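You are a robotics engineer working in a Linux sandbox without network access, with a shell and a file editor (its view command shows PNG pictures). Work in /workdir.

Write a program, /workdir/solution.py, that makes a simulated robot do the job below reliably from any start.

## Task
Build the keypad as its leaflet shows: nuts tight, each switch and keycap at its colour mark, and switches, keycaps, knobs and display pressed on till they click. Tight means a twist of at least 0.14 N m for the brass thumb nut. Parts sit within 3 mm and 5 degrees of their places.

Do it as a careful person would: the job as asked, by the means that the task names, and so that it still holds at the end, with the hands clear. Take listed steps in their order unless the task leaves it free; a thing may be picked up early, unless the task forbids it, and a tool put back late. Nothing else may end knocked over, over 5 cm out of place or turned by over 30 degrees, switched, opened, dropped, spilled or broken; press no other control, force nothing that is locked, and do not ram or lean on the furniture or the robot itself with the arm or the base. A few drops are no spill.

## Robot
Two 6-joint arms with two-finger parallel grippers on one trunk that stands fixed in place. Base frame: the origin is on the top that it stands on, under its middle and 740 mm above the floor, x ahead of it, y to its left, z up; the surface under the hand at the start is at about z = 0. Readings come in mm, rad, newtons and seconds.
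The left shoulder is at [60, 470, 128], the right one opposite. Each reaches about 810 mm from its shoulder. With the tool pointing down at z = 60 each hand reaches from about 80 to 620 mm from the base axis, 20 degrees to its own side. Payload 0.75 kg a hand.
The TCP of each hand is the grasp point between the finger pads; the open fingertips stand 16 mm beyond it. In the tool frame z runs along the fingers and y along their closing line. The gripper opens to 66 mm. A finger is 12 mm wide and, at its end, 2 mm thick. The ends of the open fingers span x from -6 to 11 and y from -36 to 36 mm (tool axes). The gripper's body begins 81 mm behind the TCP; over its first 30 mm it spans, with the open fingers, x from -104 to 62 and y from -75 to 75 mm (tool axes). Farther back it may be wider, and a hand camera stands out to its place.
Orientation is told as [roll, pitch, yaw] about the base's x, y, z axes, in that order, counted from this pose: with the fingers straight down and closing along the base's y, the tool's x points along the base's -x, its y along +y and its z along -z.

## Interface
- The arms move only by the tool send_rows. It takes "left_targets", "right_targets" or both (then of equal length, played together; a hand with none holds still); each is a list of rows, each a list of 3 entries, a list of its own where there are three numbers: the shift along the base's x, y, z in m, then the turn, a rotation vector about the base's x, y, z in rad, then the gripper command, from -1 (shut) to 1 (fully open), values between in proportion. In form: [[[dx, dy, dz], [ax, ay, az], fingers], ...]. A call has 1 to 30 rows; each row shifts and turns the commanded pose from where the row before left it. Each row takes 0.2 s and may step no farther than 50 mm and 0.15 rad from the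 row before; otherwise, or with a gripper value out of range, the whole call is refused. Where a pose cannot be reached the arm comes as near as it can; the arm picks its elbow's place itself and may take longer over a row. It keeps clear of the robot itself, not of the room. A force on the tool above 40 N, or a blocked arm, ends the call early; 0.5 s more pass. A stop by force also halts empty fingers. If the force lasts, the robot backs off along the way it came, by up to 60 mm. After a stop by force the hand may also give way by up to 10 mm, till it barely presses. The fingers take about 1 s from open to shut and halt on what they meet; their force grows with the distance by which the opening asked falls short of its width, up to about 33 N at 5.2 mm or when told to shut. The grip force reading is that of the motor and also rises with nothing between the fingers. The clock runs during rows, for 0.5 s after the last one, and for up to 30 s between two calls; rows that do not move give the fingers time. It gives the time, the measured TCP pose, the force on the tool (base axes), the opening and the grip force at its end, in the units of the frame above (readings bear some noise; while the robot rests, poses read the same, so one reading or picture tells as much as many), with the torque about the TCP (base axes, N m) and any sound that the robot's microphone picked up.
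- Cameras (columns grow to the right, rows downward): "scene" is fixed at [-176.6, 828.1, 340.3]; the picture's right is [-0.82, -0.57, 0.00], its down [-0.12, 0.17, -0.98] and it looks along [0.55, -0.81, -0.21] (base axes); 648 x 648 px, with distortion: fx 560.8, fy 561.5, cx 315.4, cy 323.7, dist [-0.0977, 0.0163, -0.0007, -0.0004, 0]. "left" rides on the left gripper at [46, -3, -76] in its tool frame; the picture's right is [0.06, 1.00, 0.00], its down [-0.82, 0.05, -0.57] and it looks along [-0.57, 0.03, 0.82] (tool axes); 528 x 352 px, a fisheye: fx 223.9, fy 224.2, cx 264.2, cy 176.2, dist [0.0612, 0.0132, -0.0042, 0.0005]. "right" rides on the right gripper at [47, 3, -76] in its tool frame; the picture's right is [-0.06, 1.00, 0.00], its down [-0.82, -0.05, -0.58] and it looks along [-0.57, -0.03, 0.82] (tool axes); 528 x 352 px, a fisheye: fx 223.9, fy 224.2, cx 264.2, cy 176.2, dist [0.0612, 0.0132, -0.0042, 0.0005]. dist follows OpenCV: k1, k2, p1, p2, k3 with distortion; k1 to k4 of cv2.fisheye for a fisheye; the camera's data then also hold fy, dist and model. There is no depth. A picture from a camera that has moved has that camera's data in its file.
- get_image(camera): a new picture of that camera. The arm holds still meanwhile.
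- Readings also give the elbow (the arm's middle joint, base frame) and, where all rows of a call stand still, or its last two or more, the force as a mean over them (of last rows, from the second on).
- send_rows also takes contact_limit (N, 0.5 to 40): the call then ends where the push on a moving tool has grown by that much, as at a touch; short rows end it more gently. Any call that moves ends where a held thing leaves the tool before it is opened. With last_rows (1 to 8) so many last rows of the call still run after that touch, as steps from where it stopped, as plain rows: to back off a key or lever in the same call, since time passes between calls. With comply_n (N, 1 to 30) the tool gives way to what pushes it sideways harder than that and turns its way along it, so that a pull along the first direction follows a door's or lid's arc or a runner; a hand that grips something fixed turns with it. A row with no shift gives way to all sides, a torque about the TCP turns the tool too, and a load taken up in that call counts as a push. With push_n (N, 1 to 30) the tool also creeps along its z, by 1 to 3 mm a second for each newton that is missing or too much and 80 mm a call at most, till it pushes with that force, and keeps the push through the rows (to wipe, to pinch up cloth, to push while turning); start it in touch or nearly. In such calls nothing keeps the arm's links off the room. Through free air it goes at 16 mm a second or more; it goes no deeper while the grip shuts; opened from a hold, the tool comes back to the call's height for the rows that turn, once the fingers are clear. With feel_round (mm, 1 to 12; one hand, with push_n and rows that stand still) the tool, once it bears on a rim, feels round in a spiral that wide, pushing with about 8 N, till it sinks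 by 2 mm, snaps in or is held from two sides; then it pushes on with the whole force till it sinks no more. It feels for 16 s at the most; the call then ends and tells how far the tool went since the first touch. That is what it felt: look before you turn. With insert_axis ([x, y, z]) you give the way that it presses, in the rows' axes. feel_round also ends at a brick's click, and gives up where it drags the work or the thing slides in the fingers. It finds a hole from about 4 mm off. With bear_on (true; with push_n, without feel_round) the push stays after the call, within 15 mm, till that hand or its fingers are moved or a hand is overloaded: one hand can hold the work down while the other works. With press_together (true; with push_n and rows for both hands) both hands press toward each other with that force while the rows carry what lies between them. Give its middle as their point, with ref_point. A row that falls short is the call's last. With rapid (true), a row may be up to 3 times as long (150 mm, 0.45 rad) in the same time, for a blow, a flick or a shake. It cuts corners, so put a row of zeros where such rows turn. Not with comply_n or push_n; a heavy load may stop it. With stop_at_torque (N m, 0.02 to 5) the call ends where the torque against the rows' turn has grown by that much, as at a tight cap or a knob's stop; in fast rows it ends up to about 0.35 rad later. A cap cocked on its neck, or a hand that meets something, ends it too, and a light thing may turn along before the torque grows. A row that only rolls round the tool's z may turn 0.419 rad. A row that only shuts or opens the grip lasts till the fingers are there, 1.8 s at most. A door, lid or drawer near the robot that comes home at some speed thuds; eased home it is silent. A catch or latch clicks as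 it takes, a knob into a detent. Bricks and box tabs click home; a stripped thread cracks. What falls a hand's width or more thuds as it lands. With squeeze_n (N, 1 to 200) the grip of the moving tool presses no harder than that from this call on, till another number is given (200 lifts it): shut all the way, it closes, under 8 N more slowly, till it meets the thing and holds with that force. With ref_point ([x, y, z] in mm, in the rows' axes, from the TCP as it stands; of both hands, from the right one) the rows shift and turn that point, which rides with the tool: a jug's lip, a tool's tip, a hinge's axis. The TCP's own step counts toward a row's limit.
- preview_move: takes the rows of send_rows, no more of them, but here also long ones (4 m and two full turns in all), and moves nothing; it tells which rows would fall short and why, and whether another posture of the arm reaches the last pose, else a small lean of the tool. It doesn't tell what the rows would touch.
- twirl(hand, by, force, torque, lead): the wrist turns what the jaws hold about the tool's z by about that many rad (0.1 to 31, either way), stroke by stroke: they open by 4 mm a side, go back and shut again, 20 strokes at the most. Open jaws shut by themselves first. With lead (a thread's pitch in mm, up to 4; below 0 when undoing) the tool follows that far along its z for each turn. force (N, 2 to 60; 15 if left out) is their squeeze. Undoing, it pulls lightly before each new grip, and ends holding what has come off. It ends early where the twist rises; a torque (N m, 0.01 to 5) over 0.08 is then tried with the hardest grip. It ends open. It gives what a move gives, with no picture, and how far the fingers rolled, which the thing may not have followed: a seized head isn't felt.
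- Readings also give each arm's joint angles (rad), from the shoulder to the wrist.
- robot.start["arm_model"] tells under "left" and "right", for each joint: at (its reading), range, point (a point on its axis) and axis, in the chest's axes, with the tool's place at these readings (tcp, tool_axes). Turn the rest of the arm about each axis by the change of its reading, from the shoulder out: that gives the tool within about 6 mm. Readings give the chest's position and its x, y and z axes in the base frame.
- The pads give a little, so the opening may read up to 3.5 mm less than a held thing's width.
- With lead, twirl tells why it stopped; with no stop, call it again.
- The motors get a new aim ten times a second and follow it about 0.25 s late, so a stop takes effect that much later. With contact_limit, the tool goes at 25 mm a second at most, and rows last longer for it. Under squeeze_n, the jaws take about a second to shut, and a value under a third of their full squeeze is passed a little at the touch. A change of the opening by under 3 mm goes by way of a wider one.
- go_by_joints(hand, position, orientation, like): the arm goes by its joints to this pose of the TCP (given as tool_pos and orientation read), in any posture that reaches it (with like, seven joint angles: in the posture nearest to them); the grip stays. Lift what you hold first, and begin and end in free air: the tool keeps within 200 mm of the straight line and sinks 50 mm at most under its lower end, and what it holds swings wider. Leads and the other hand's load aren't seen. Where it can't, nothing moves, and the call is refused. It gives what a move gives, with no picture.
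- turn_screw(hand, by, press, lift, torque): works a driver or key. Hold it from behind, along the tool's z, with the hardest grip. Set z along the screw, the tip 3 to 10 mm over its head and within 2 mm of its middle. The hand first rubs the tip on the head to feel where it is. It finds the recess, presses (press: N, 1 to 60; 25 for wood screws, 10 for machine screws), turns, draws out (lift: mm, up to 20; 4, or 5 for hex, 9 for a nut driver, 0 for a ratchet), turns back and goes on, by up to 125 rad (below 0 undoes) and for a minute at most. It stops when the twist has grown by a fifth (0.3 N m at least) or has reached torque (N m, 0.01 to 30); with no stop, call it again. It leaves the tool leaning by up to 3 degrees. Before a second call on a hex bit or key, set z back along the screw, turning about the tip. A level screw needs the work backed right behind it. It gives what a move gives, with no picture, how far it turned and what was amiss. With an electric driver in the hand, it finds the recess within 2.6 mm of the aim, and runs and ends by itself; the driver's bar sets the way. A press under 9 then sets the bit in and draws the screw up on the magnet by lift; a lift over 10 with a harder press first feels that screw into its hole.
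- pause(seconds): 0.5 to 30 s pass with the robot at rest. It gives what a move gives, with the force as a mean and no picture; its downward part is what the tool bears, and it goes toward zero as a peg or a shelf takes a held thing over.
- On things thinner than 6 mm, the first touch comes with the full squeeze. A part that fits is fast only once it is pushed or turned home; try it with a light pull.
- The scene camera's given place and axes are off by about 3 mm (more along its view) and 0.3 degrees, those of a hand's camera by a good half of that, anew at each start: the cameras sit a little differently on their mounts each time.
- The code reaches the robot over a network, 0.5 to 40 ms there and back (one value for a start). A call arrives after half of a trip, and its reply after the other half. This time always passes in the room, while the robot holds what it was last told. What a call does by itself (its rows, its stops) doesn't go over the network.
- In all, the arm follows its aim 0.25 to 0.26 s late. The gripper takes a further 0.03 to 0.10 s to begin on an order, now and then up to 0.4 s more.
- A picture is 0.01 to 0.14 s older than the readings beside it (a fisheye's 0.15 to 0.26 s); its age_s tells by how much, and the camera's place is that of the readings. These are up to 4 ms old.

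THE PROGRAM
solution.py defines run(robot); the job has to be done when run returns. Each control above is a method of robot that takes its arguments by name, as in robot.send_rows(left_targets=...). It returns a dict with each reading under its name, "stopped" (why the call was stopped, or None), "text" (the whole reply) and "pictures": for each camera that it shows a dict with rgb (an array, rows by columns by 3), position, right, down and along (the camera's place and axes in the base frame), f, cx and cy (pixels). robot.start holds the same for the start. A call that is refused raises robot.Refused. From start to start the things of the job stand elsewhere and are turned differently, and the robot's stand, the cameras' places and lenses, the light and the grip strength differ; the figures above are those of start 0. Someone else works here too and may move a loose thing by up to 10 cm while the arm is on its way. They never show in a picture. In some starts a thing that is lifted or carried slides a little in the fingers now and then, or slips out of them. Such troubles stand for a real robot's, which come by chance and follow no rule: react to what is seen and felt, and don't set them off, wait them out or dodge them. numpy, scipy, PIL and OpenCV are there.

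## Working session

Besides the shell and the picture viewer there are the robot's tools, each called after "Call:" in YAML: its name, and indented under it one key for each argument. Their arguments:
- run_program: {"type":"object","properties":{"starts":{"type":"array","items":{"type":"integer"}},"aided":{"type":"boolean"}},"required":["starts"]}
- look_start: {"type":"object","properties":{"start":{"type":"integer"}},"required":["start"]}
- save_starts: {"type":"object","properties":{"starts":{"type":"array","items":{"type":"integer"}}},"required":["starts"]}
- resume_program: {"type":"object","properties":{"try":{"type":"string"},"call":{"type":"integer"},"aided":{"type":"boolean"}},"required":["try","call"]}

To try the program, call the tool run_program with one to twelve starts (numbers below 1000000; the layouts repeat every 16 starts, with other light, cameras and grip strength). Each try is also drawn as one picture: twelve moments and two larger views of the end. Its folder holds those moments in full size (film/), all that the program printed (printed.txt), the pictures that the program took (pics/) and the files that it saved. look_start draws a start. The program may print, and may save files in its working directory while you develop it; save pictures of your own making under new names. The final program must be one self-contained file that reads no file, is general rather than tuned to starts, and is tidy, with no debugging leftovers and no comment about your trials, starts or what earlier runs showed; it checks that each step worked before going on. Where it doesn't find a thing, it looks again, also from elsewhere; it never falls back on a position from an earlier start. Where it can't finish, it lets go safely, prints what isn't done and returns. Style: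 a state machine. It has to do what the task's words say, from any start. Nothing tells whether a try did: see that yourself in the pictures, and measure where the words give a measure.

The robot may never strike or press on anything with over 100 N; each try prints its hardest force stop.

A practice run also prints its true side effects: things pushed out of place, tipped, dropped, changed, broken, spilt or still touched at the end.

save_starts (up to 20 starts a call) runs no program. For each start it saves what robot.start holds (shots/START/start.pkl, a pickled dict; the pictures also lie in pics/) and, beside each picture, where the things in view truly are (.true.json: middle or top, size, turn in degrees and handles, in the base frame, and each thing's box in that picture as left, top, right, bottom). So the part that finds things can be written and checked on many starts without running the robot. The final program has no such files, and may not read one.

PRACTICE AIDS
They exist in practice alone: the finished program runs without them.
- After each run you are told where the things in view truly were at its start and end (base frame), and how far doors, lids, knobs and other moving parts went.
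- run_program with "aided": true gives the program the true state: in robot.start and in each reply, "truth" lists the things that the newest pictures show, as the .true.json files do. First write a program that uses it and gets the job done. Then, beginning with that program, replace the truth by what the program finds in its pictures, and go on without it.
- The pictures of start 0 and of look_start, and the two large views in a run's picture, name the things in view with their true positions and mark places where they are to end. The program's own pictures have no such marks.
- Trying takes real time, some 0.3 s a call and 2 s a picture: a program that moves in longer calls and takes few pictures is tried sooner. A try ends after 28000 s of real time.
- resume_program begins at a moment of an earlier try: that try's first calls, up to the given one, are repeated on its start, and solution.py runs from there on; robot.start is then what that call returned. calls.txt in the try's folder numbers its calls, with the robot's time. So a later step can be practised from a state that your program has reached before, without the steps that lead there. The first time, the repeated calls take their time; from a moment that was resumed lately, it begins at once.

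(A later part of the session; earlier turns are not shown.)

```bash
cd /workdir; sed -n 285,595p src/p_job.py
```

```text
        for_boards = self.step.board is not None
        now = awkwardness(self.case, for_boards, self.mat)
        margin = 0.9 if self.case_goal is None and (self.done or self.case_moves) else 0.3
        if now > margin and self.case_goal is None:
            self.case_goal = place_for_case(
                self.case, for_boards, self.mat, [point for board, frame in self.boards.items() for point in apply(frame, board.rim)],
                [sighting.at for sighting in self.sightings if sighting.best()[0] > 0.75])
        self.drag = None
        if now > margin and now > awkwardness(self.case_goal, for_boards, self.mat) + margin and self.case_moves < 14:
            top = max([CASE.size[2]] + [step.board.seat[2] + step.board.size[2] for step in self.done if step.board])
            self.drag = next_drag(self.case, self.case_goal, self.mat, top, self.obstacles(), self.arm.side)
        log('  awkward %.2f'%now,'goal',None if self.case_goal is None else (ps(self.case_goal),'%.2f'%awkwardness(self.case_goal,for_boards,self.mat)),self.drag and (self.drag.side,self.drag.end,ps(self.drag.way[-1])))  #dbg
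        self.case_goal = self.case_goal if self.drag else None
        return self.drag is not None

    def clear_way(self):
        """Has a small part set aside if it lies where the case is to go."""
        self.case_moves += 1
        for sighting in self.sightings:
            score, part = sighting.best()
            if score > 0.75 and self.case_moves < 8 and in_the_way(self.drag.way, self.case_goal, sighting.at)[0]:
                self.to_do.insert(0, Step(part, near=sighting.at))
                return self.choose_step
        return self.move_case

    def step_done(self):
        log('DONE',self.step.name,'failures',self.step.failures)  #dbg
        self.done.append(self.to_do.pop(0))
        return self.choose_step

    def recover(self):
        """Lifts the hand clear, and goes on with or without the part in it."""
        if self.held is None and self.arm.gap == 0:
            self.arm.set_gap(max(self.arm.reading("opening") + LETTING_GO, STUD_GAP))
        self.arm.rise(50)
        if self.held is None:
            return self.choose_step
        if not self.holding():
            return self.lose_part
        if self.step.board:
            return self.put_board_back
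        take_anew = self.step.failures % 3 == 0 or self.step.seat is None or not self.grip.direct
        return self.set_part_down if take_anew else self.check_hold

    def lose_part(self):
        """The part has left the fingers; it is looked for where it may have fallen."""
        at = apply(self.arm.true_pose(), self.held[:3, 3])
        print(f"the {self.step.name} slipped out of the fingers")
        self.held = None
        self.arm.set_gap(FULL_OPENING)
        if self.step.board:
            self.boards[self.step.board] = pose(np.r_[at[:2], RACK_TOP])
        else:
            self.look_around(at * (1, 1, 0) + 15 * UP)
            if beside_case(self.case, at)[0] < 5:
                floor = self.case[2, 3] + STRAY_FLOOR
                self.sightings.append(Sighting(np.r_[at[:2], floor + 7], 0.6, {}, floor=floor))
        return self.choose_step

    def finish(self):
        if self.held is not None:
            self.put_board_back() if self.step.board else self.set_part_down()
        self.arm.rise(30)
        park(self.arm)

    # ------------------------------------------------------------ states: the case and the boards

    def move_case(self):
        """Leads one end of the case toward where both arms reach it, by the stud or by the nut on it."""
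        self.use(self.left if self.drag.side == "left" else self.right)
        arm, end, grip = self.arm, self.drag.end, self.drag.grip
        arm.gap = FULL_OPENING
        arm.arrive(raised(self.case @ grip, 50))
        if not self.sees_case([arm.look()]):
            self.find_case()
            arm.arrive(raised(self.case @ grip, 50))
        arm.gap = STUD_GAP
        arm.land(raised(self.case @ grip, 8), 1.5)
        arm.sink_to((self.case @ grip)[2, 3] + 1.5)
        arm.set_gap(0)
        log('  shut',arm.reading('opening'),arm.reading('finger_force'))  #dbg
        nuts = [step for step in self.done if not step.board and step.kind == "nut" and step.seat[0, 3] * end > 0]
        if arm.holds(SHAPES["nut"].size[0] if nuts else 5):
            floor = arm.true_pose()[2, 3]
            arm.draw_up(6, step=8)
            way = dragged(self.case, end, self.drag.way[-1])
            lift = step_to(arm.to_read(way[0] @ grip), arm.aim)
            log('  lifted',lift.round(2),'real %.1f'%(arm.true_pose()[2,3]-floor))  #dbg
            stopped = arm.follow([nudged(arm.to_read(frame @ grip), lift) for frame in way[1:] + way[-1:]])
            for _ in range(3):
                short = step_to(arm.true_pose(), way[-1] @ grip)[:2]
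                if not stopped and np.linalg.norm(short) > 5:
                    stopped = arm.shift(np.clip(short, -20, 20), pace=6, rest=2)
            self.case = raised(arm.true_pose() @ inverse(grip), floor - arm.true_pose()[2, 3])
            log('  at end real %.1f'%(arm.true_pose()[2,3]-floor),arm.reading('contact_force'))  #dbg
            arm.sink_to(floor + 2, beyond=20)
        arm.set_gap(STUD_GAP)
        arm.rise(50)
        for step in nuts:
            self.redo(step)
        self.find_case()
        return self.choose_step

    def find_board(self):
        """Takes a close look at the case and at the board, and chooses the grip."""
        arm, board = self.arm, self.step.board
        arm.gap = FULL_OPENING
        if self.step.failures:
            self.boards[board] = self.search(board, self.boards[board], BOARD_FLOORS)
        lying, seat = self.boards[board], self.case @ self.step.seat
        if board is DAMPER and np.sin(yaw_of(lying)) > 0:
            lying = lying @ level((0, 0, 0), np.pi)
        tool = min(board_grips(), key=lambda grip: strain(arm.side, lying @ grip) + strain(arm.side, seat @ grip)
                   + reach_of(arm.side, (seat @ grip)[:3, 3]) / 500)
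        # A board that has come to lie on the case hides it; it goes back to its place first.
        on_case = beside_case(self.case, apply(lying, board.rim)).min() < 3 and board in self.homes
        if not on_case:
            arm.go(board_view(seat, tool))
            self.overview = arm.look()
            self.measure_case([self.overview])
        arm.arrive(board_view(lying, tool))
        view = arm.look()
        lying, shares = follow_outlines([view], board, lying, (6, 6, 4, 0.1, 0.02, 0.05), WIDE[1:])
        log('  board #%d'%view.n,ps(lying),shares.round(2),*follow_outlines.last)  #dbg
        if min(shares) < 0.7 * GOOD_SHARE:
            raise Trouble(f"the {board.name} is not where it had been")
        if not on_case:
            self.homes.setdefault(board, lying)
        self.edge_grip, self.grip = tool, Grip(0, lying, tool, board.size[1], board.size[1] + 14, not on_case)
        # Inside the case's rim there is no room for a finger beside the circuit board.
        if board is CIRCUIT:
            self.grip = Grip(0, lying, by_header(tool), 5, 18, not on_case)
        return self.pick_board

    def pick_board(self):
        arm, grip = self.arm, self.grip
        tool = grip.part @ grip.tool
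        arm.gap = min(grip.gap, FULL_OPENING)
        arm.land(raised(tool, 10), 1.2)
        if grip.direct and grip.part[2, 3] > RACK_TOP - 5:
            arm.sink_to(tool[2, 3])
        else:
            arm.feel_down(arm.true_pose()[2, 3] - tool[2, 3] + 2, ease=0.4)
        arm.set_gap(0)
        log('  shut',arm.reading('opening'),(inverse(tool)@arm.true_pose())[:3,3].round(1))  #dbg
        if not self.holding():
            arm.set_gap(grip.gap)
            raise Trouble(f"the fingers missed the {self.step.name}")
        self.held = inverse(arm.true_pose()) @ grip.part
        arm.shift(40 * UP, pace=10)
        self.check_holding()
        return self.lay_board if grip.direct else self.put_board_back

    def put_board_back(self):
        arm, home = self.arm, self.homes[self.step.board]
        arm.arrive(raised(home @ inverse(self.held), 30), pace=30)
        arm.feel_down(34)
        arm.set_gap(self.grip.width + LETTING_GO)
        self.held, self.boards[self.step.board] = None, home
        self.step.failures += 1
        arm.rise(45)
        return self.choose_step

    def measure_board(self, view, spreads, reaches):
        """Updates the pose of the board in the hand. Returns whether the picture bears it out."""
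        self.check_holding()
        frame, shares = follow_outlines([view], self.step.board, view.tool @ self.held, spreads, reaches)
        log('  held #%d'%view.n,ps(inverse(view.tool@self.held)@frame),shares.round(2),*follow_outlines.last,'to seat',ps(inverse(self.case@self.step.seat)@frame))  #dbg
        # Seen from the header in the board's middle, its ends lie too far off.
        shown = (shares[0] if self.step.board is CIRCUIT else min(shares)) > 0.7 * GOOD_SHARE
        if shown:
            self.held = inverse(view.tool) @ frame
        return shown

    def lay_board(self):
        """Lowers the board over the studs and lets go above its seat, for it to slide down them."""
        arm, step = self.arm, self.step

        def goal(height):
            return raised(self.case @ step.seat @ inverse(self.held), height)

        arm.arrive(goal(38), pace=30)
        view = arm.look()
        if not (self.measure_board(view, (2, 2, 2, 0.03, 0.03, 0.02), NEAR)
                or self.measure_board(view, (6, 6, 6, 0.1, 0.1, 0.05), (20,) + WIDE)):
            raise Trouble(f"the {step.name} has shifted in the fingers")
        hover = STUD_TOP - step.seat[2, 3] + 5
        for _ in range(4):
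            arm.land(goal(hover), 0.6)
            view = arm.look()
            self.measure_board(view, (1, 1, 1.5, 0.01, 0.015, 0.01), NEAR)
            self.measure_case([self.overview, self.look_past(view)])
            log('  holes',self.hole_misses().round(1).tolist())  #dbg
            if np.linalg.norm(self.hole_misses()[:, :2], axis=1).max() < 1.0:
                break
        arm.sink_to(goal(2)[2, 3])
        self.measure_board(arm.look(), (2, 2, 2, 0.03, 0.05, 0.02), NEAR)
        log('  holes sunk',self.hole_misses().round(1).tolist())  #dbg
        if self.hole_misses()[:, 2].max() > -1.5:
            raise Trouble(f"the {step.name} did not go over the studs")
        arm.set_gap(self.grip.gap if step.board is CIRCUIT else self.grip.width + LETTING_GO)
        self.held, step.mounted = None, True
        arm.rise(45)
        return self.check_board

    def hole_misses(self):
        """Where the holes of the board in the hand are, each counted from the top of its stud."""
        studs = np.array([(x, STUD_Y, STUD_TOP) for x in STUD_X])
        holes = (studs - self.step.seat[:3, 3]) * (1, 1, 0)
        return apply(inverse(self.case) @ self.arm.true_pose() @ self.held, holes) - studs

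    def check_board(self):
        """Looks whether the board lies flat on its seat, judged against the case in the same picture."""
        arm, step = self.arm, self.step
        self.boards[step.board] = self.case @ step.seat
        arm.gap, step.mounted = FULL_OPENING, False
        arm.go(board_view(self.case @ step.seat, self.edge_grip), over=0)
        view, below = arm.look(), self.keypad()
        below.blocks = self.keypad(step).blocks
        case, shares = follow_outlines([view], below, self.case, (4, 4, 3, 0.006, 0.006, 0.03))
        log('  case under it',(inverse(self.case)@case)[:3,3].round(1),shares.round(2),*follow_outlines.last)  #dbg
        self.case = case if shares[0] > GOOD_SHARE else self.case
        frame, shares = follow_outlines([view], step.board, self.case @ step.seat, (3, 3, 3, 0.03, 0.03, 0.02))
        off = step_to(self.case @ step.seat, frame)
        log('  laid #%d'%view.n,ps(inverse(self.case@step.seat)@frame),shares.round(2),*follow_outlines.last)  #dbg
        if min(shares) < 0.7 * GOOD_SHARE or np.linalg.norm(off[:3] / (3, 3, 4)) > 1 or np.linalg.norm(off[3:]) > 0.045:
            raise Trouble(f"the {step.name} does not lie on its seat")
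        del self.boards[step.board]
        return self.step_done

    # ------------------------------------------------------------ states: fetching a small part

    def taken_for(self):
        return shared_out(self.sightings, [step.part for step in self.to_do + self.left_undone if step.seat is not None])

    def find_part(self):
        """Takes a close look at the likeliest sighting of the part."""
        arm, part, taken_for = self.arm, self.step.part, self.taken_for()
        arm.gap = FULL_OPENING
        ratings = {sighting: sighting.rating(part, taken_for.get(sighting)) for sighting in self.sightings}
        likely = [sighting for sighting in self.sightings if part not in sighting.ruled_out and ratings[sighting] > 0.33]
        if self.step.near is not None:
            likely = [sighting for sighting in likely if np.linalg.norm(sighting.at - self.step.near) < 25]
            if not likely:
                self.to_do.pop(0)
                return self.choose_step
        if not likely:
            self.sight(look_from(arm, SURVEYS[arm.side]) + self.look_along_keypad(), SMALL_PARTS_REGION)
            self.step.failures += 2
            raise Trouble(f"the {self.step.name} had to be searched for anew")
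        sighting = self.target = max(likely, key=ratings.get)
        expected = sighting.best()[0] > 0.75 and not sighting.floor
        known = [apply(self.case @ step.seat, step.shape.middle) for step in self.done if not step.board]
        known += [other.at for other in self.sightings
                  if other is not sighting and other.best()[0] > max(0.85, other.score(part) + 0.1)]
        sighting.ruled_out.add(part)
        sighting.inspect(lambda earlier: look_at(arm, sighting.at, 35, earlier, self.obstacles()), part, known)
        log('  inspect',part,sighting.at.round(),[v.n for v in sighting.views],'K' if sighting.floor else '',{p[0][:3]+p[1][:3]:round(f[0],2) for p,f in sighting.fits.items() if p},ps(sighting.fits[part][1]) if part in sighting.fits else '')  #dbg
        # On the keypad, a part's dark edges hardly show.
        if sighting.score(part) > max((0.55 if sighting.floor else 0.68) - 0.012 * self.step.failures, 0.48):
            self.sightings += [new for new in sighting.split_off(part)
                               if all(np.linalg.norm((new.at - old.at)[:2]) > 10 for old in self.sightings)]
            # Another part may fit a little better as long as that one has been seen elsewhere.
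            if sighting.score(part) >= max(sighting.score(self.taken_for().get(sighting)), sighting.best()[0] - 0.1):
                sighting.ruled_out.clear()
                self.sightings = [other for other in self.sightings if other is sighting or not other.floor]
                return self.pick_part
        if sighting.floor:
            self.sightings.remove(sighting)
        elif expected and sighting.best()[0] < 0.68:
            self.look_around(sighting.at)
            raise Trouble(f"the {self.step.name} is not where it had been")
        return self.find_part

    def choose_grip(self, options):
        """The best grip that the arm can get to; what has been tried on this sighting counts for less."""
        arm, tried = self.arm, self.target.tried

        def cost(grip):
            return grip.cost + 0.7 * sum(np.linalg.norm(step_to(grip.part @ grip.tool, old)[3:]) < 0.15 for old in tried)

        for grip in sorted(options, key=cost)[:20]:
            tool = grip.part @ grip.tool
            if arm.can_go(pose(-2.5 * outward_at(arm.side, tool)) @ tool):
                tried.append(tool)
                return grip
        raise Trouble(f"there is no way to take hold of the {self.step.name}")

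    def pick_part(self):
        arm, step, sighting = self.arm, self.step, self.target
        frame = sighting.fits[step.part][1]
        upright, lowest = tilt_of(frame) < 0.16, step.shape.lowest(frame)
        frame = level(frame[:3, 3], yaw_of(frame)) if upright else frame
        # On the bench, the floor tells the height better than the pictures do.
        lift = MAT_TOP * (inside(self.mat, sighting.at) + lowest > 0.5) - step.shape.lowest(frame)
        if not sighting.floor and (upright or abs(lift) < 5):
            frame = raised(frame, lift)
        grip = self.choose_grip(grips(arm.side, step.kind, frame, self.obstacles(but=sighting)))
        log('  grip cost %.2f'%grip.cost,'direct',grip.direct,'gap',grip.gap,ps(grip.part@grip.tool@hand_down((0,0,0))))  #dbg
        self.grip, arm.gap, frame = grip, grip.gap, grip.part
        arm.arrive(raised(frame @ grip.tool, 35))
        lean, standing = 0.1 * (not upright), upright and not sighting.floor
        spreads = (3, 3, 3 * (not standing), lean, lean, max(lean, 0.15 * bool(step.shape.period)))
        clear = apply(frame, step.shape.corners)[:, 2].max() + 3 - apply(frame @ grip.tool, finger_points(20))[:, 2].min()
        for height in (clear, 4):
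            sighting.views = ([] if standing else sighting.views) + [arm.look()]
            frame = fit_shape(patches_of(sighting.views, step.kind, frame), step.part, frame, spreads, (3, 2, 1, 0, 0))
            score = likeness(sighting.views[-1:], step.kind, frame)
            log('  pre #%d'%sighting.views[-1].n,ps(frame),'%.2f'%score)  #dbg
            if score < 0.3:
                raise Trouble(f"the {step.name} has moved")
```

```bash
cd /workdir; cat src/m_arm.py
```

```text
# ---------------------------------------------------------------- moving an arm

FULL_OPENING = 66.0
HARDEST = 200               # the squeeze that lifts any limit
TRAVEL_HEIGHT = 100.0
LONGEST_SPAN = 598.0        # from shoulder to wrist
STIFFNESS = np.array([400.0, 400.0, 180.0, 60.0, 60.0, 10.0])     # of the joints, in N m for each rad
LIGHT_PUSH = 9.5            # in N, for a part that has not yet found its hole
SNAP, POP = 1, -1           # what each sound adds to the count of parts that hold by their catch
UP = np.array([0, 0, 1.0])
GRIPPER_BODY = np.array([(x, sign * y, -81) for x, y in ((-104, 25), (-25, 75), (25, 75), (62, 25)) for sign in (1, -1)])
# The balls, as middle and radius, that the robot keeps clear of its own foot.
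HAND_BALLS = np.array([(0, sign * y, z, radius) for y, z, radius in ((31, -14, 53), (32, -64, 68)) for sign in (1, -1)])
SIDE_WALL, LEAFLETS = 615.0, 575.0      # the y and the x that the hand's body has to stay within


class Trouble(Exception):
    """A step did not work out."""


def raised(frame, by):
    return pose(by * UP) @ frame


def reach_of(side, points):
    """How far points lie from a shoulder, seen from above."""
    return np.linalg.norm(np.asarray(points)[..., :2] - SHOULDERS[side][:2], axis=-1)


def outward_at(side, frame):
    return unit(np.r_[frame[:2, 3] - SHOULDERS[side][:2], 0])


def span_of(side, tool):
    return np.linalg.norm(apply(tool, (0, 0, -WRIST_TO_TCP)) - SHOULDERS[side])


def elbow_room(side, joints):
    """How far the upper arm, which swings back as the hand comes near, stays from the side wall."""
    return SIDE_WALL - 38 - abs(SHOULDERS[side][1] + 300 * np.sin(joints[1]) * np.sin(joints[0]))


def eased(side, tool, longest=LONGEST_SPAN):
    """The pose, leant about the TCP as far as it takes to be within reach and to keep the elbow off the wall."""
    for _ in range(160):
        span = span_of(side, tool)
        joints = joints_for(side, tool) if span < 360 else None
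        if span <= longest and (joints is None or elbow_room(side, joints) >= 0):
            break
        tool = nudged(tool, np.r_[0, 0, 0, 0.005 * np.sign(span - longest) * np.cross(outward_at(side, tool), UP)])
    return tool


def lifted(side, frame, by):
    """The pose raised, and drawn a little away from the arm's own foot if that is near."""
    return pose(by * UP + outward_at(side, frame) * np.clip(175 - reach_of(side, frame[:3, 3]), 0, by / 3)) @ frame


def line(start, goal, pace):
    """Poses along the straight way from start to goal, pace mm apart at most."""
    step = step_to(start, goal)
    count = int(np.ceil(max(np.linalg.norm(step[:3]) / pace, np.linalg.norm(step[3:]) / 0.1, 1)))
    return [nudged(start, step * k / count) for k in range(1, count + 1)]


def grip_pose(at, yaw=0.0, lean=0.0):
    """The tool pose that has the middle of the fingertips at this point, leaning about their closing line."""
    return hand_down(at, yaw) @ pose(turn=(0, lean, 0)) @ pose(-TIPS)


def shortfall(room):
    """The cost of too little room: 0 from a room of 1 up, 1 where there is none."""
    return float(np.sum(np.maximum(1 - np.asarray(room), 0) ** 2))


def strain(side, tool):
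    """How near a tool pose comes to the arm's limits and to the room: 0 when easy, above 1 when not to be used."""
    joints = joints_for(side, tool)
    if joints is None:
        return 100.0
    body = apply(tool, GRIPPER_BODY)
    balls = apply(tool, HAND_BALLS[:, :3])
    off_foot = np.hypot(np.maximum(reach_of(side, balls) - 82, 0), np.maximum(balls[:, 2] - 70, 0)) - HAND_BALLS[:, 3]
    off_pole = np.linalg.norm(body[:, :2], axis=1) - FEET[0][1]
    return shortfall([(LONGEST_SPAN - span_of(side, tool)) / 45, (3.0 - joints[2]) / 0.3, (1.7 - abs(joints[3])) / 0.5,
                      (2.15 - joints[4]) / 0.2, (joints[4] - 0.15) / 0.2, (2.9 - abs(joints[5])) / 0.5,
                      (elbow_room(side, joints) - 15) / 25, (SIDE_WALL - np.abs(body[:, 1]).max()) / 30,
                      (body[:, 2].min() - 28) / 15, (LEAFLETS - body[:, 0].max()) / 50,
                      off_foot.min() / 15, off_pole.min() / 25])


def sweep(side, start, goal, pace):
    """Poses between two poses, along which all joints turn evenly."""
    ends = [joints_for(side, eased(side, frame)) for frame in (start, goal)]
    if any(joints is None for joints in ends):
        raise Trouble(f"the {side} arm does not reach there")

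    def poses(count):
        return [chain(side, joints)[0] for joints in np.linspace(*ends, count + 1)]

    coarse = poses(8)
    steps = np.linalg.norm(np.reshape([step_to(a, b) for a, b in zip(coarse, coarse[1:])], (8, 2, 3)), axis=2)
    return poses(int(np.ceil(8 * np.max(steps / (pace, 0.135)) + 1e-6)))[1:]


def way_out(side, frame):
    """Two poses that lead from near the robot's feet to where the hand can turn freely."""
    drawn_out = pose(outward_at(side, frame) * max(260 - reach_of(side, frame[:3, 3]), 0)) @ frame
    swing = pose(SHOULDERS[side], (0, 0, 0.05 * np.sign(SHOULDERS[side][1]))) @ pose(-SHOULDERS[side])
    swung = drawn_out
    while np.linalg.norm(swung[:2, 3]) < 200:
        swung = swing @ swung
    return [drawn_out, swung]


class Arm:
    """One arm with its camera. Goals are true poses; the calibration turns them into commands."""

    def __init__(self, robot, side):
        self.robot, self.side = robot, side
        self.calibration = Calibration(side)
        self.gains = (1, 1, 1)
        self.reply = robot.start
        self.aim = self.read_pose()     # the commanded pose
        self.unloaded = self.aim        # the aim at which the hand would barely press, after a press
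        self.sure_of_aim = False
        self.lag = np.zeros(6)          # how far the joints stay behind their aim at the end of a descent
        self.gap = FULL_OPENING
        self.sounds = []                # SNAP or POP for each sound that a part's catch has made, in their order

    def reading(self, name):
        return np.array(self.reply[f"{self.side}_{name}"])

    def read_pose(self):
        frame = hand_down(self.reading("tool_pos"))
        frame[:3, :3] = Rotation.from_euler("xyz", self.reading("orientation")).as_matrix() @ frame[:3, :3]
        return frame

    def true_pose(self):
        return self.calibration.to_true(self.read_pose())

    def to_read(self, goal):
        for longest in (604, 598, 590, 580):
            read = self.calibration.to_read(eased(self.side, goal, longest))
            if read is not None:
                return eased(self.side, read)
        raise Trouble(f"the {self.side} arm does not reach there")

    def listen(self, reply):
        heard = "".join(row for row in reply["text"].splitlines() if row.startswith("heard"))
        self.sounds += [SNAP if word == "snap" else POP for word in re.findall("snap|pop", heard)]
        return reply

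    def clicks(self):
        """How many parts have snapped in and have stayed so."""
        return sum(self.sounds)

    def look(self):
        picture = self.listen(self.robot.get_image(camera=self.side))["pictures"][self.side]
        return View(picture, self.calibration, float(self.reading("opening")), self.gains)

    def rows(self, aims):
        fingers = float(np.clip(2 * self.gap / FULL_OPENING - 1, -1, 1))
        steps = [step_to(a, b) for a, b in zip([self.aim] + aims, aims)]
        return {f"{self.side}_targets": [[(step[:3] / 1000).tolist(), step[3:].tolist(), fingers] for step in steps]}

    def follow(self, aims, **options):
        """Sends a row for each commanded pose. Returns why the arm stopped early, if it did."""
        poses = [self.aim]
        for aim in (eased(self.side, aim) for aim in aims):
            turn = step_to(poses[-1], aim)[3:] @ aim[:3, :3]
            poses += line(poses[-1], aim, 50) if np.linalg.norm(turn) > 0.145 and np.hypot(*turn[:2]) > 1e-3 else [aim]
        for begin in range(1, len(poses), 30):
            batch = poses[begin:begin + 30]
            self.reply = self.listen(self.robot.send_rows(**self.rows(batch), **options))
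            stopped = self.reply["stopped"] or ("out of reach" if "out of reach" in self.reply["text"] else None)
            if stopped:
                self.aim, self.sure_of_aim = self.read_pose(), False
                return stopped
            self.aim = batch[-1]
        return None

    def take_command(self):
        """Makes the commanded pose a known one again; the hand has to be in free air."""
        aim = eased(self.side, raised(self.read_pose(), 10))
        orientation = Rotation.from_matrix((aim @ hand_down((0, 0, 0)))[:3, :3]).as_euler("xyz")
        with suppress(self.robot.Refused):
            self.reply = self.listen(self.robot.go_by_joints(
                hand=self.side, position=aim[:3, 3].tolist(), orientation=orientation.tolist(),
                like=self.reading("joint angles").tolist()))
            self.aim, self.sure_of_aim = aim, True

    def move(self, aims):
        stopped = self.follow(aims)
        if stopped:
            raise Trouble(f"the {self.side} arm was stopped on its way: {stopped}")

    def shift(self, step, pace=20.0, rest=0, **options):
        """Shifts (and turns) the commanded pose in a straight line."""
        aims = line(self.aim, nudged(self.aim, np.r_[step, np.zeros(6 - len(step))]), pace)
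        return self.follow(aims + aims[-1:] * rest, **options)

    def rise(self, by, pace=15.0):
        """Lifts the hand into free air."""
        self.shift(step_to(self.aim, lifted(self.side, self.aim, by)), pace, rest=2)
        self.take_command()

    def draw_up(self, by, step):
        """Raises the aim step by step until the tool has followed by this much."""
        top = self.read_pose()[2, 3] + by
        for _ in range(int(40 / step)):
            if self.read_pose()[2, 3] < top:
                self.shift(step * UP, pace=4, rest=2)

    def way_to(self, aim, over, pace):
        """Commanded poses that lead up to the height over, across, and down to the aim."""
        start = eased(self.side, lifted(self.side, self.aim, max(over - self.aim[2, 3], 0)))
        end = eased(self.side, raised(aim, max(over - aim[2, 3], 0)))
        stops = [start, end]
        if np.linalg.norm(step_to(start, end) / (90, 90, 500, 0.4, 0.4, 0.4)) > 1:
            stops[1:1] = way_out(self.side, start) + way_out(self.side, end)[::-1]
        aims = line(self.aim, start, 25) if start[2, 3] > self.aim[2, 3] + 1 else []
        for before, after in zip(stops, stops[1:]):
            aims += [] if np.allclose(before, after) else sweep(self.side, before, after, pace)
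        return aims + (line(end, aim, 25) if end[2, 3] > aim[2, 3] + 1 else [aim])

    def can_go(self, goal):
        """Whether the way to this pose keeps clear of the robot itself."""
        aims = self.way_to(self.to_read(goal), TRAVEL_HEIGHT, 40.0)
        room = beside_feet(np.array(aims)[:, :3, 3])
        if room.min() > 150:
            return True
        room[::-(1 + len(aims) // 12)] = 0
        rows = self.rows([eased(self.side, aims[index]) for index in sorted(np.argsort(room)[:30])])
        return "every row is in reach" in self.robot.preview_move(**rows)["text"]

    def go(self, goal, over=TRAVEL_HEIGHT, pace=40.0):
        """Comes to rest at about this pose, crossing at the height over or higher."""
        aims = self.way_to(self.to_read(goal), over, pace)
        self.move(aims + aims[-1:] * 3)

    def land(self, goal, tolerance=0.5, over=0.0, pace=40.0, attempts=4):
        """Comes down onto this pose, and again until it is within tolerance. Returns the step that is left.

        Coming from a leaning, turned pose above, all joints take up their friction the same way each time."""
        read = self.to_read(goal)
        for attempt in range(attempts):
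            aim = nudged(read, self.lag)
            above = nudged(aim, np.r_[32 * UP, 0.05 * outward_at(self.side, read) + 0.03 * UP])
            way = self.way_to(above, over, pace) if over and not attempt else line(self.aim, above, 20)
            self.move(way + [above] * 2 + line(above, raised(aim, 11), 7) + line(raised(aim, 11), aim, 3) + [aim] * 2)
            miss = step_to(self.read_pose(), read)
            self.lag = self.lag + miss * (0.6 if attempt else 1)
            if attempts > 1: log('    land',attempt,(miss*[1,1,1,57,57,57]).round(1))  #dbg
            if np.linalg.norm(miss * (1, 1, 0.25, 30, 30, 60)) < tolerance * (1 + attempt / 4):
                break
        return miss

    def arrive(self, goal, over=TRAVEL_HEIGHT, pace=40.0):
        """Comes down onto a pose in free air at a new place, and learns the joints' lag there."""
        self.lag = np.zeros(6)
        self.land(goal, over=over, pace=pace, attempts=1)

    def sink_to(self, height, beyond=3.0):
        """Lowers the tool to this true height, aiming at most beyond mm deeper. Returns how far above it stays."""
        left = self.true_pose()[2, 3] - height
        room = left + beyond
        while left > 0.5 and room > 0.3:
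            step = min(max(left - 0.7, 0.8), room)
            self.move(line(self.aim, raised(self.aim, -step), 3.0) + [raised(self.aim, -step)])
            room, left = room - step, self.true_pose()[2, 3] - height
        return left

    def set_gap(self, gap, squeeze=HARDEST):
        self.gap = min(gap, FULL_OPENING)
        self.follow([self.aim] * 2, squeeze_n=squeeze)

    def holds(self, width, slack=2.0):
        return self.gap == 0 and max(width - 4, 2) < self.reading("opening") < width + slack

    def roll(self, by, step=0.41, **options):
        """Turns the tool about its own axis. Returns why it stopped early, if it did."""
        count = int(np.ceil(abs(by) / step))
        aims = [self.aim @ level((0, 0, 0), by * k / count) for k in range(1, count + 1)]
        return self.follow(aims + aims[-1:] * 2, **options)

    def roll_to(self, angle, step=0.41, **options):
        return self.roll(angle - joints_for(self.side, self.aim)[5], step, **options)

    def push(self):
        return float(self.reading("contact_force")[2])

    def twist(self):
        return float(self.reading("torque")[2])

    def feel_down(self, depth, ease=1.0):
        """Lowers the tool until it bears on something, by this depth at most. Returns whether it does.

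        ease is the share of the push that it then takes back."""
        free, top = self.push(), self.read_pose()[2, 3]
        lead = self.aim[2, 3] - top
        while top - self.read_pose()[2, 3] < depth:
            self.move([raised(self.aim, -2.5)] * 3)
            lost = lead - (self.aim[2, 3] - self.read_pose()[2, 3])
            if self.push() - free > 3 and lost > 1 or lost > 8:
                log('    felt after %.1f lost %.1f push %.1f'%(top-self.read_pose()[2,3],lost,self.push()-free))  #dbg
                self.move([raised(self.aim, ease * lost)] * 2)
                return True
        return False

    def press(self, force, depth, clicks, lightly=0.0):
        """Bears straight down until the clicks come to this count, up to this force and depth.

        Over the first mm of the way, as many as lightly tells, it gives only a light push."""
        start, free, top = self.aim, self.push(), self.read_pose()[2, 3]
        joints = joints_for(self.side, start)
        tool, axes, places = chain(self.side, joints)
        # Under a load the soft joints would also push sideways, unless the aim gives way with them.
        bent = joints - np.cross(axes, tool[:3, 3] - places)[:, 2] / 1000 / STIFFNESS
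        give = step_to(start, chain(self.side, bent)[0]) * (1, 1, 0, 1, 1, 1)
        load = 0.0
        seen = []  #dbg
        for sunk in np.arange(2.5, depth + 1.5 * force, 2.5):
            if self.follow([nudged(raised(start, -sunk), 0.45 * max(load - 6, 0) * give)] * 3):
                self.unloaded = self.aim
                break
            load, down = self.push() - free, top - self.read_pose()[2, 3]
            self.unloaded = raised(start, -down)
            seen.append('%.1f/%.0f'%(down,load))  #dbg
            if self.clicks() >= clicks or load > (force if down > lightly else LIGHT_PUSH) or down > depth:
                break
        log('    press lightly %.1f'%lightly,*seen)  #dbg

    def ease_off(self, share=1.0):
        """Takes back this share of the last press."""
        self.move(line(self.aim, nudged(self.aim, share * step_to(self.aim, self.unloaded)), 8.0))

    def feel_round(self, force):
        """Seeks the hole under the part in the hand and pushes the part into it."""
        self.follow([self.aim] * 30, push_n=force, feel_round=3)
        self.aim, self.unloaded, self.sure_of_aim = self.read_pose(), self.read_pose(), False
```

```bash
cd /workdir; sed -n 268,286p src/p_job.py; cat tmp/pp.py; cat tmp/wrap_a.py; cat tmp/f.sh
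```

```text
            return
        hand = inverse(self.case) @ self.right.true_pose()
        on_top = [step for step in self.pressed() if all(other.under is not step for other in self.done)]
        on_top.sort(key=lambda step: np.linalg.norm(step_to(hand, step.seat)[:2]))
        # The first one, the likeliest by far, gets a second try.
        unchecked = [step for step in on_top if step not in self.doubted[1:]]
        if unchecked:
            self.doubted.append(unchecked[0])
            self.redo(unchecked[0])

    def redo(self, step):
        step.twists = []
        self.done.remove(step)
        self.to_do.insert(0, step)

    def plan_case(self):
        """Whether the case has to be moved; if so, sets its goal and the next drag toward it."""
        for_boards = self.step.board is not None
        now = awkwardness(self.case, for_boards, self.mat)
import re,sys
run,a=sys.argv[1],int(sys.argv[2]);n=0;out=[]
for l in open(f'/workdir/runs/{run}/log.txt'):
    m=re.search(r'#(\d+)',l)
    if m: n=int(m[1])
    if n<a: continue
    m=re.match(r'(press_part|press_again|pick_part|take_back) (\w+) (\w+) #(\d+)',l)
    if m: out.append(f'\n{m[1]} {m[2]} {m[3]} #{n}:')
    elif 'heard' in l: out.append(f"{n%100}:"+''.join({'snap':'s','pop':'P','thud':'T'}[w] for w in re.findall('snap|pop|thud',l)))
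    elif re.match(r'  (reseated|regrip |pressed|felt round|on seat)|PULL|HEALED|JOB|trouble in p',l): out.append('|'+re.sub(r' +',' ',l.strip())[:44].replace('reseated','RS').replace('pressed again','PA'))
print(run,' '.join(out))
exec(open('/workdir/tmp/harness.py').read())
CAP=3050
def experiment(J):
    S={s.name:s for s in J.to_do}
    drops={S[n]:1 for n in ('yellow switch','white cap','green cap','yellow cap')}
    choose,pick,lose=Job.choose_step,Job.pick_part,Job.lose_part;state=dict(natural=0,told=False)
    def choose_step(J):
        if J.robot.time>CAP: J.left_undone+=J.to_do;J.to_do=[];return J.finish
        if J.to_do and J.step.failures>11: log('GIVEUP',J.step.name);J.left_undone.append(J.to_do.pop(0))
        after=choose(J)
        if after==J.finish:
            log('JOB' if not state['told'] else 'HEALED','t=%.0f'%J.robot.time,'undone',[s.name for s in J.left_undone],'deficit',len(J.pressed())-J.right.clicks());state['told']=True
            if J.robot.time<2750 and len(J.pressed())==J.right.clicks() and any(s.name.endswith('cap') for s in J.done): return pull_test
        return after
    def pull_test():
        st=random.choice([s for s in J.done if s.name.endswith('cap')]);J.redo(st);arm=J.arm;h=len(arm.sounds);J.robot.tag='press test'
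        try:
            arm.gap=40;arm.go(J.at_seat(grip_pose((0,0,0))@pose((-15,0,0)),48));J.measure_case([arm.look()])
            J.reach_around(14);arm.set_gap(0);arm.press(12,8,99);loaded=arm.aim
            arm.draw_up(2,step=3);arm.move(line(arm.aim,loaded,2.0)+[loaded]*3);J.let_go(st.shape.size[0])
            log('PULL',st.name,arm.sounds[h:],'t=%.0f'%J.robot.time)
        except Trouble as e: log('PULL trouble',e);arm.set_gap(40);arm.rise(50)
        J.done.append(J.to_do.pop(0));st.failures=0;return J.choose_step
    def drop_it():
        arm,st=J.arm,J.step;drops[st]-=1;f=st.fitting;J.robot.tag='drop_it '+st.name;state['natural']-=1
        high=J.at_seat(direct_grip(st.kind),OVER_KEYS-f.home)
        if random.random()<.5:
            u=random.uniform(.1,.8);t=arm.true_pose();t[:3,3]=u*high[:3,3]+(1-u)*t[:3,3];t[2,3]=100;arm.go(t)
        else: arm.arrive(high@pose((-random.uniform(0,30),random.uniform(-12,12),0)))
        log('DROP',st.name,arm.true_pose()[:3,3].round());arm.set_gap(J.grip.width+random.uniform(4,9))
        raise Trouble('let fall')
    def pick_part(J):
        st=J.step;after=pick(J)
        return drop_it if drops.get(st,0)>0 and J.grip.direct and state['natural']<=0 and J.robot.time+65*len(J.to_do)<2400 else after
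    def lose_part(J):
        state['natural']+=1;return lose(J)
    Job.choose_step,Job.pick_part,Job.lose_part=choose_step,pick_part,lose_part
def run(robot):
    random.seed(start_no())
    dev_run(robot,experiment)
f() { python3 - "$@" <<'P'
import re,sys
run,a,b=sys.argv[1],int(sys.argv[2]),int(sys.argv[3]);w=int((sys.argv[4:]+[170])[0]);n=0;tb=False
for l in open(f'/workdir/runs/{run}/log.txt'):
    m=re.search(r'#(\d+)',l)
    if m: n=int(m[1])
    if 'Traceback' in l: tb=True
    if l.startswith('trouble in'): tb=False
    if tb or not a<=n<=b or re.match(r'\s*$|TROUBLE|    land|    gain|  awkward|.*preview_move',l): continue
    print(re.sub(r' cpu=.*|np.float64|; the commanded pose.*|send_rows','',re.sub(r'(?<=\S) +',' ',l.rstrip()))[:w])
P
}
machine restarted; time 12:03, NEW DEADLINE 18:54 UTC
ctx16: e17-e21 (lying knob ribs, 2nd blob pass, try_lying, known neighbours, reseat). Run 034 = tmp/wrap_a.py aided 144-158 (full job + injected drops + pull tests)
```

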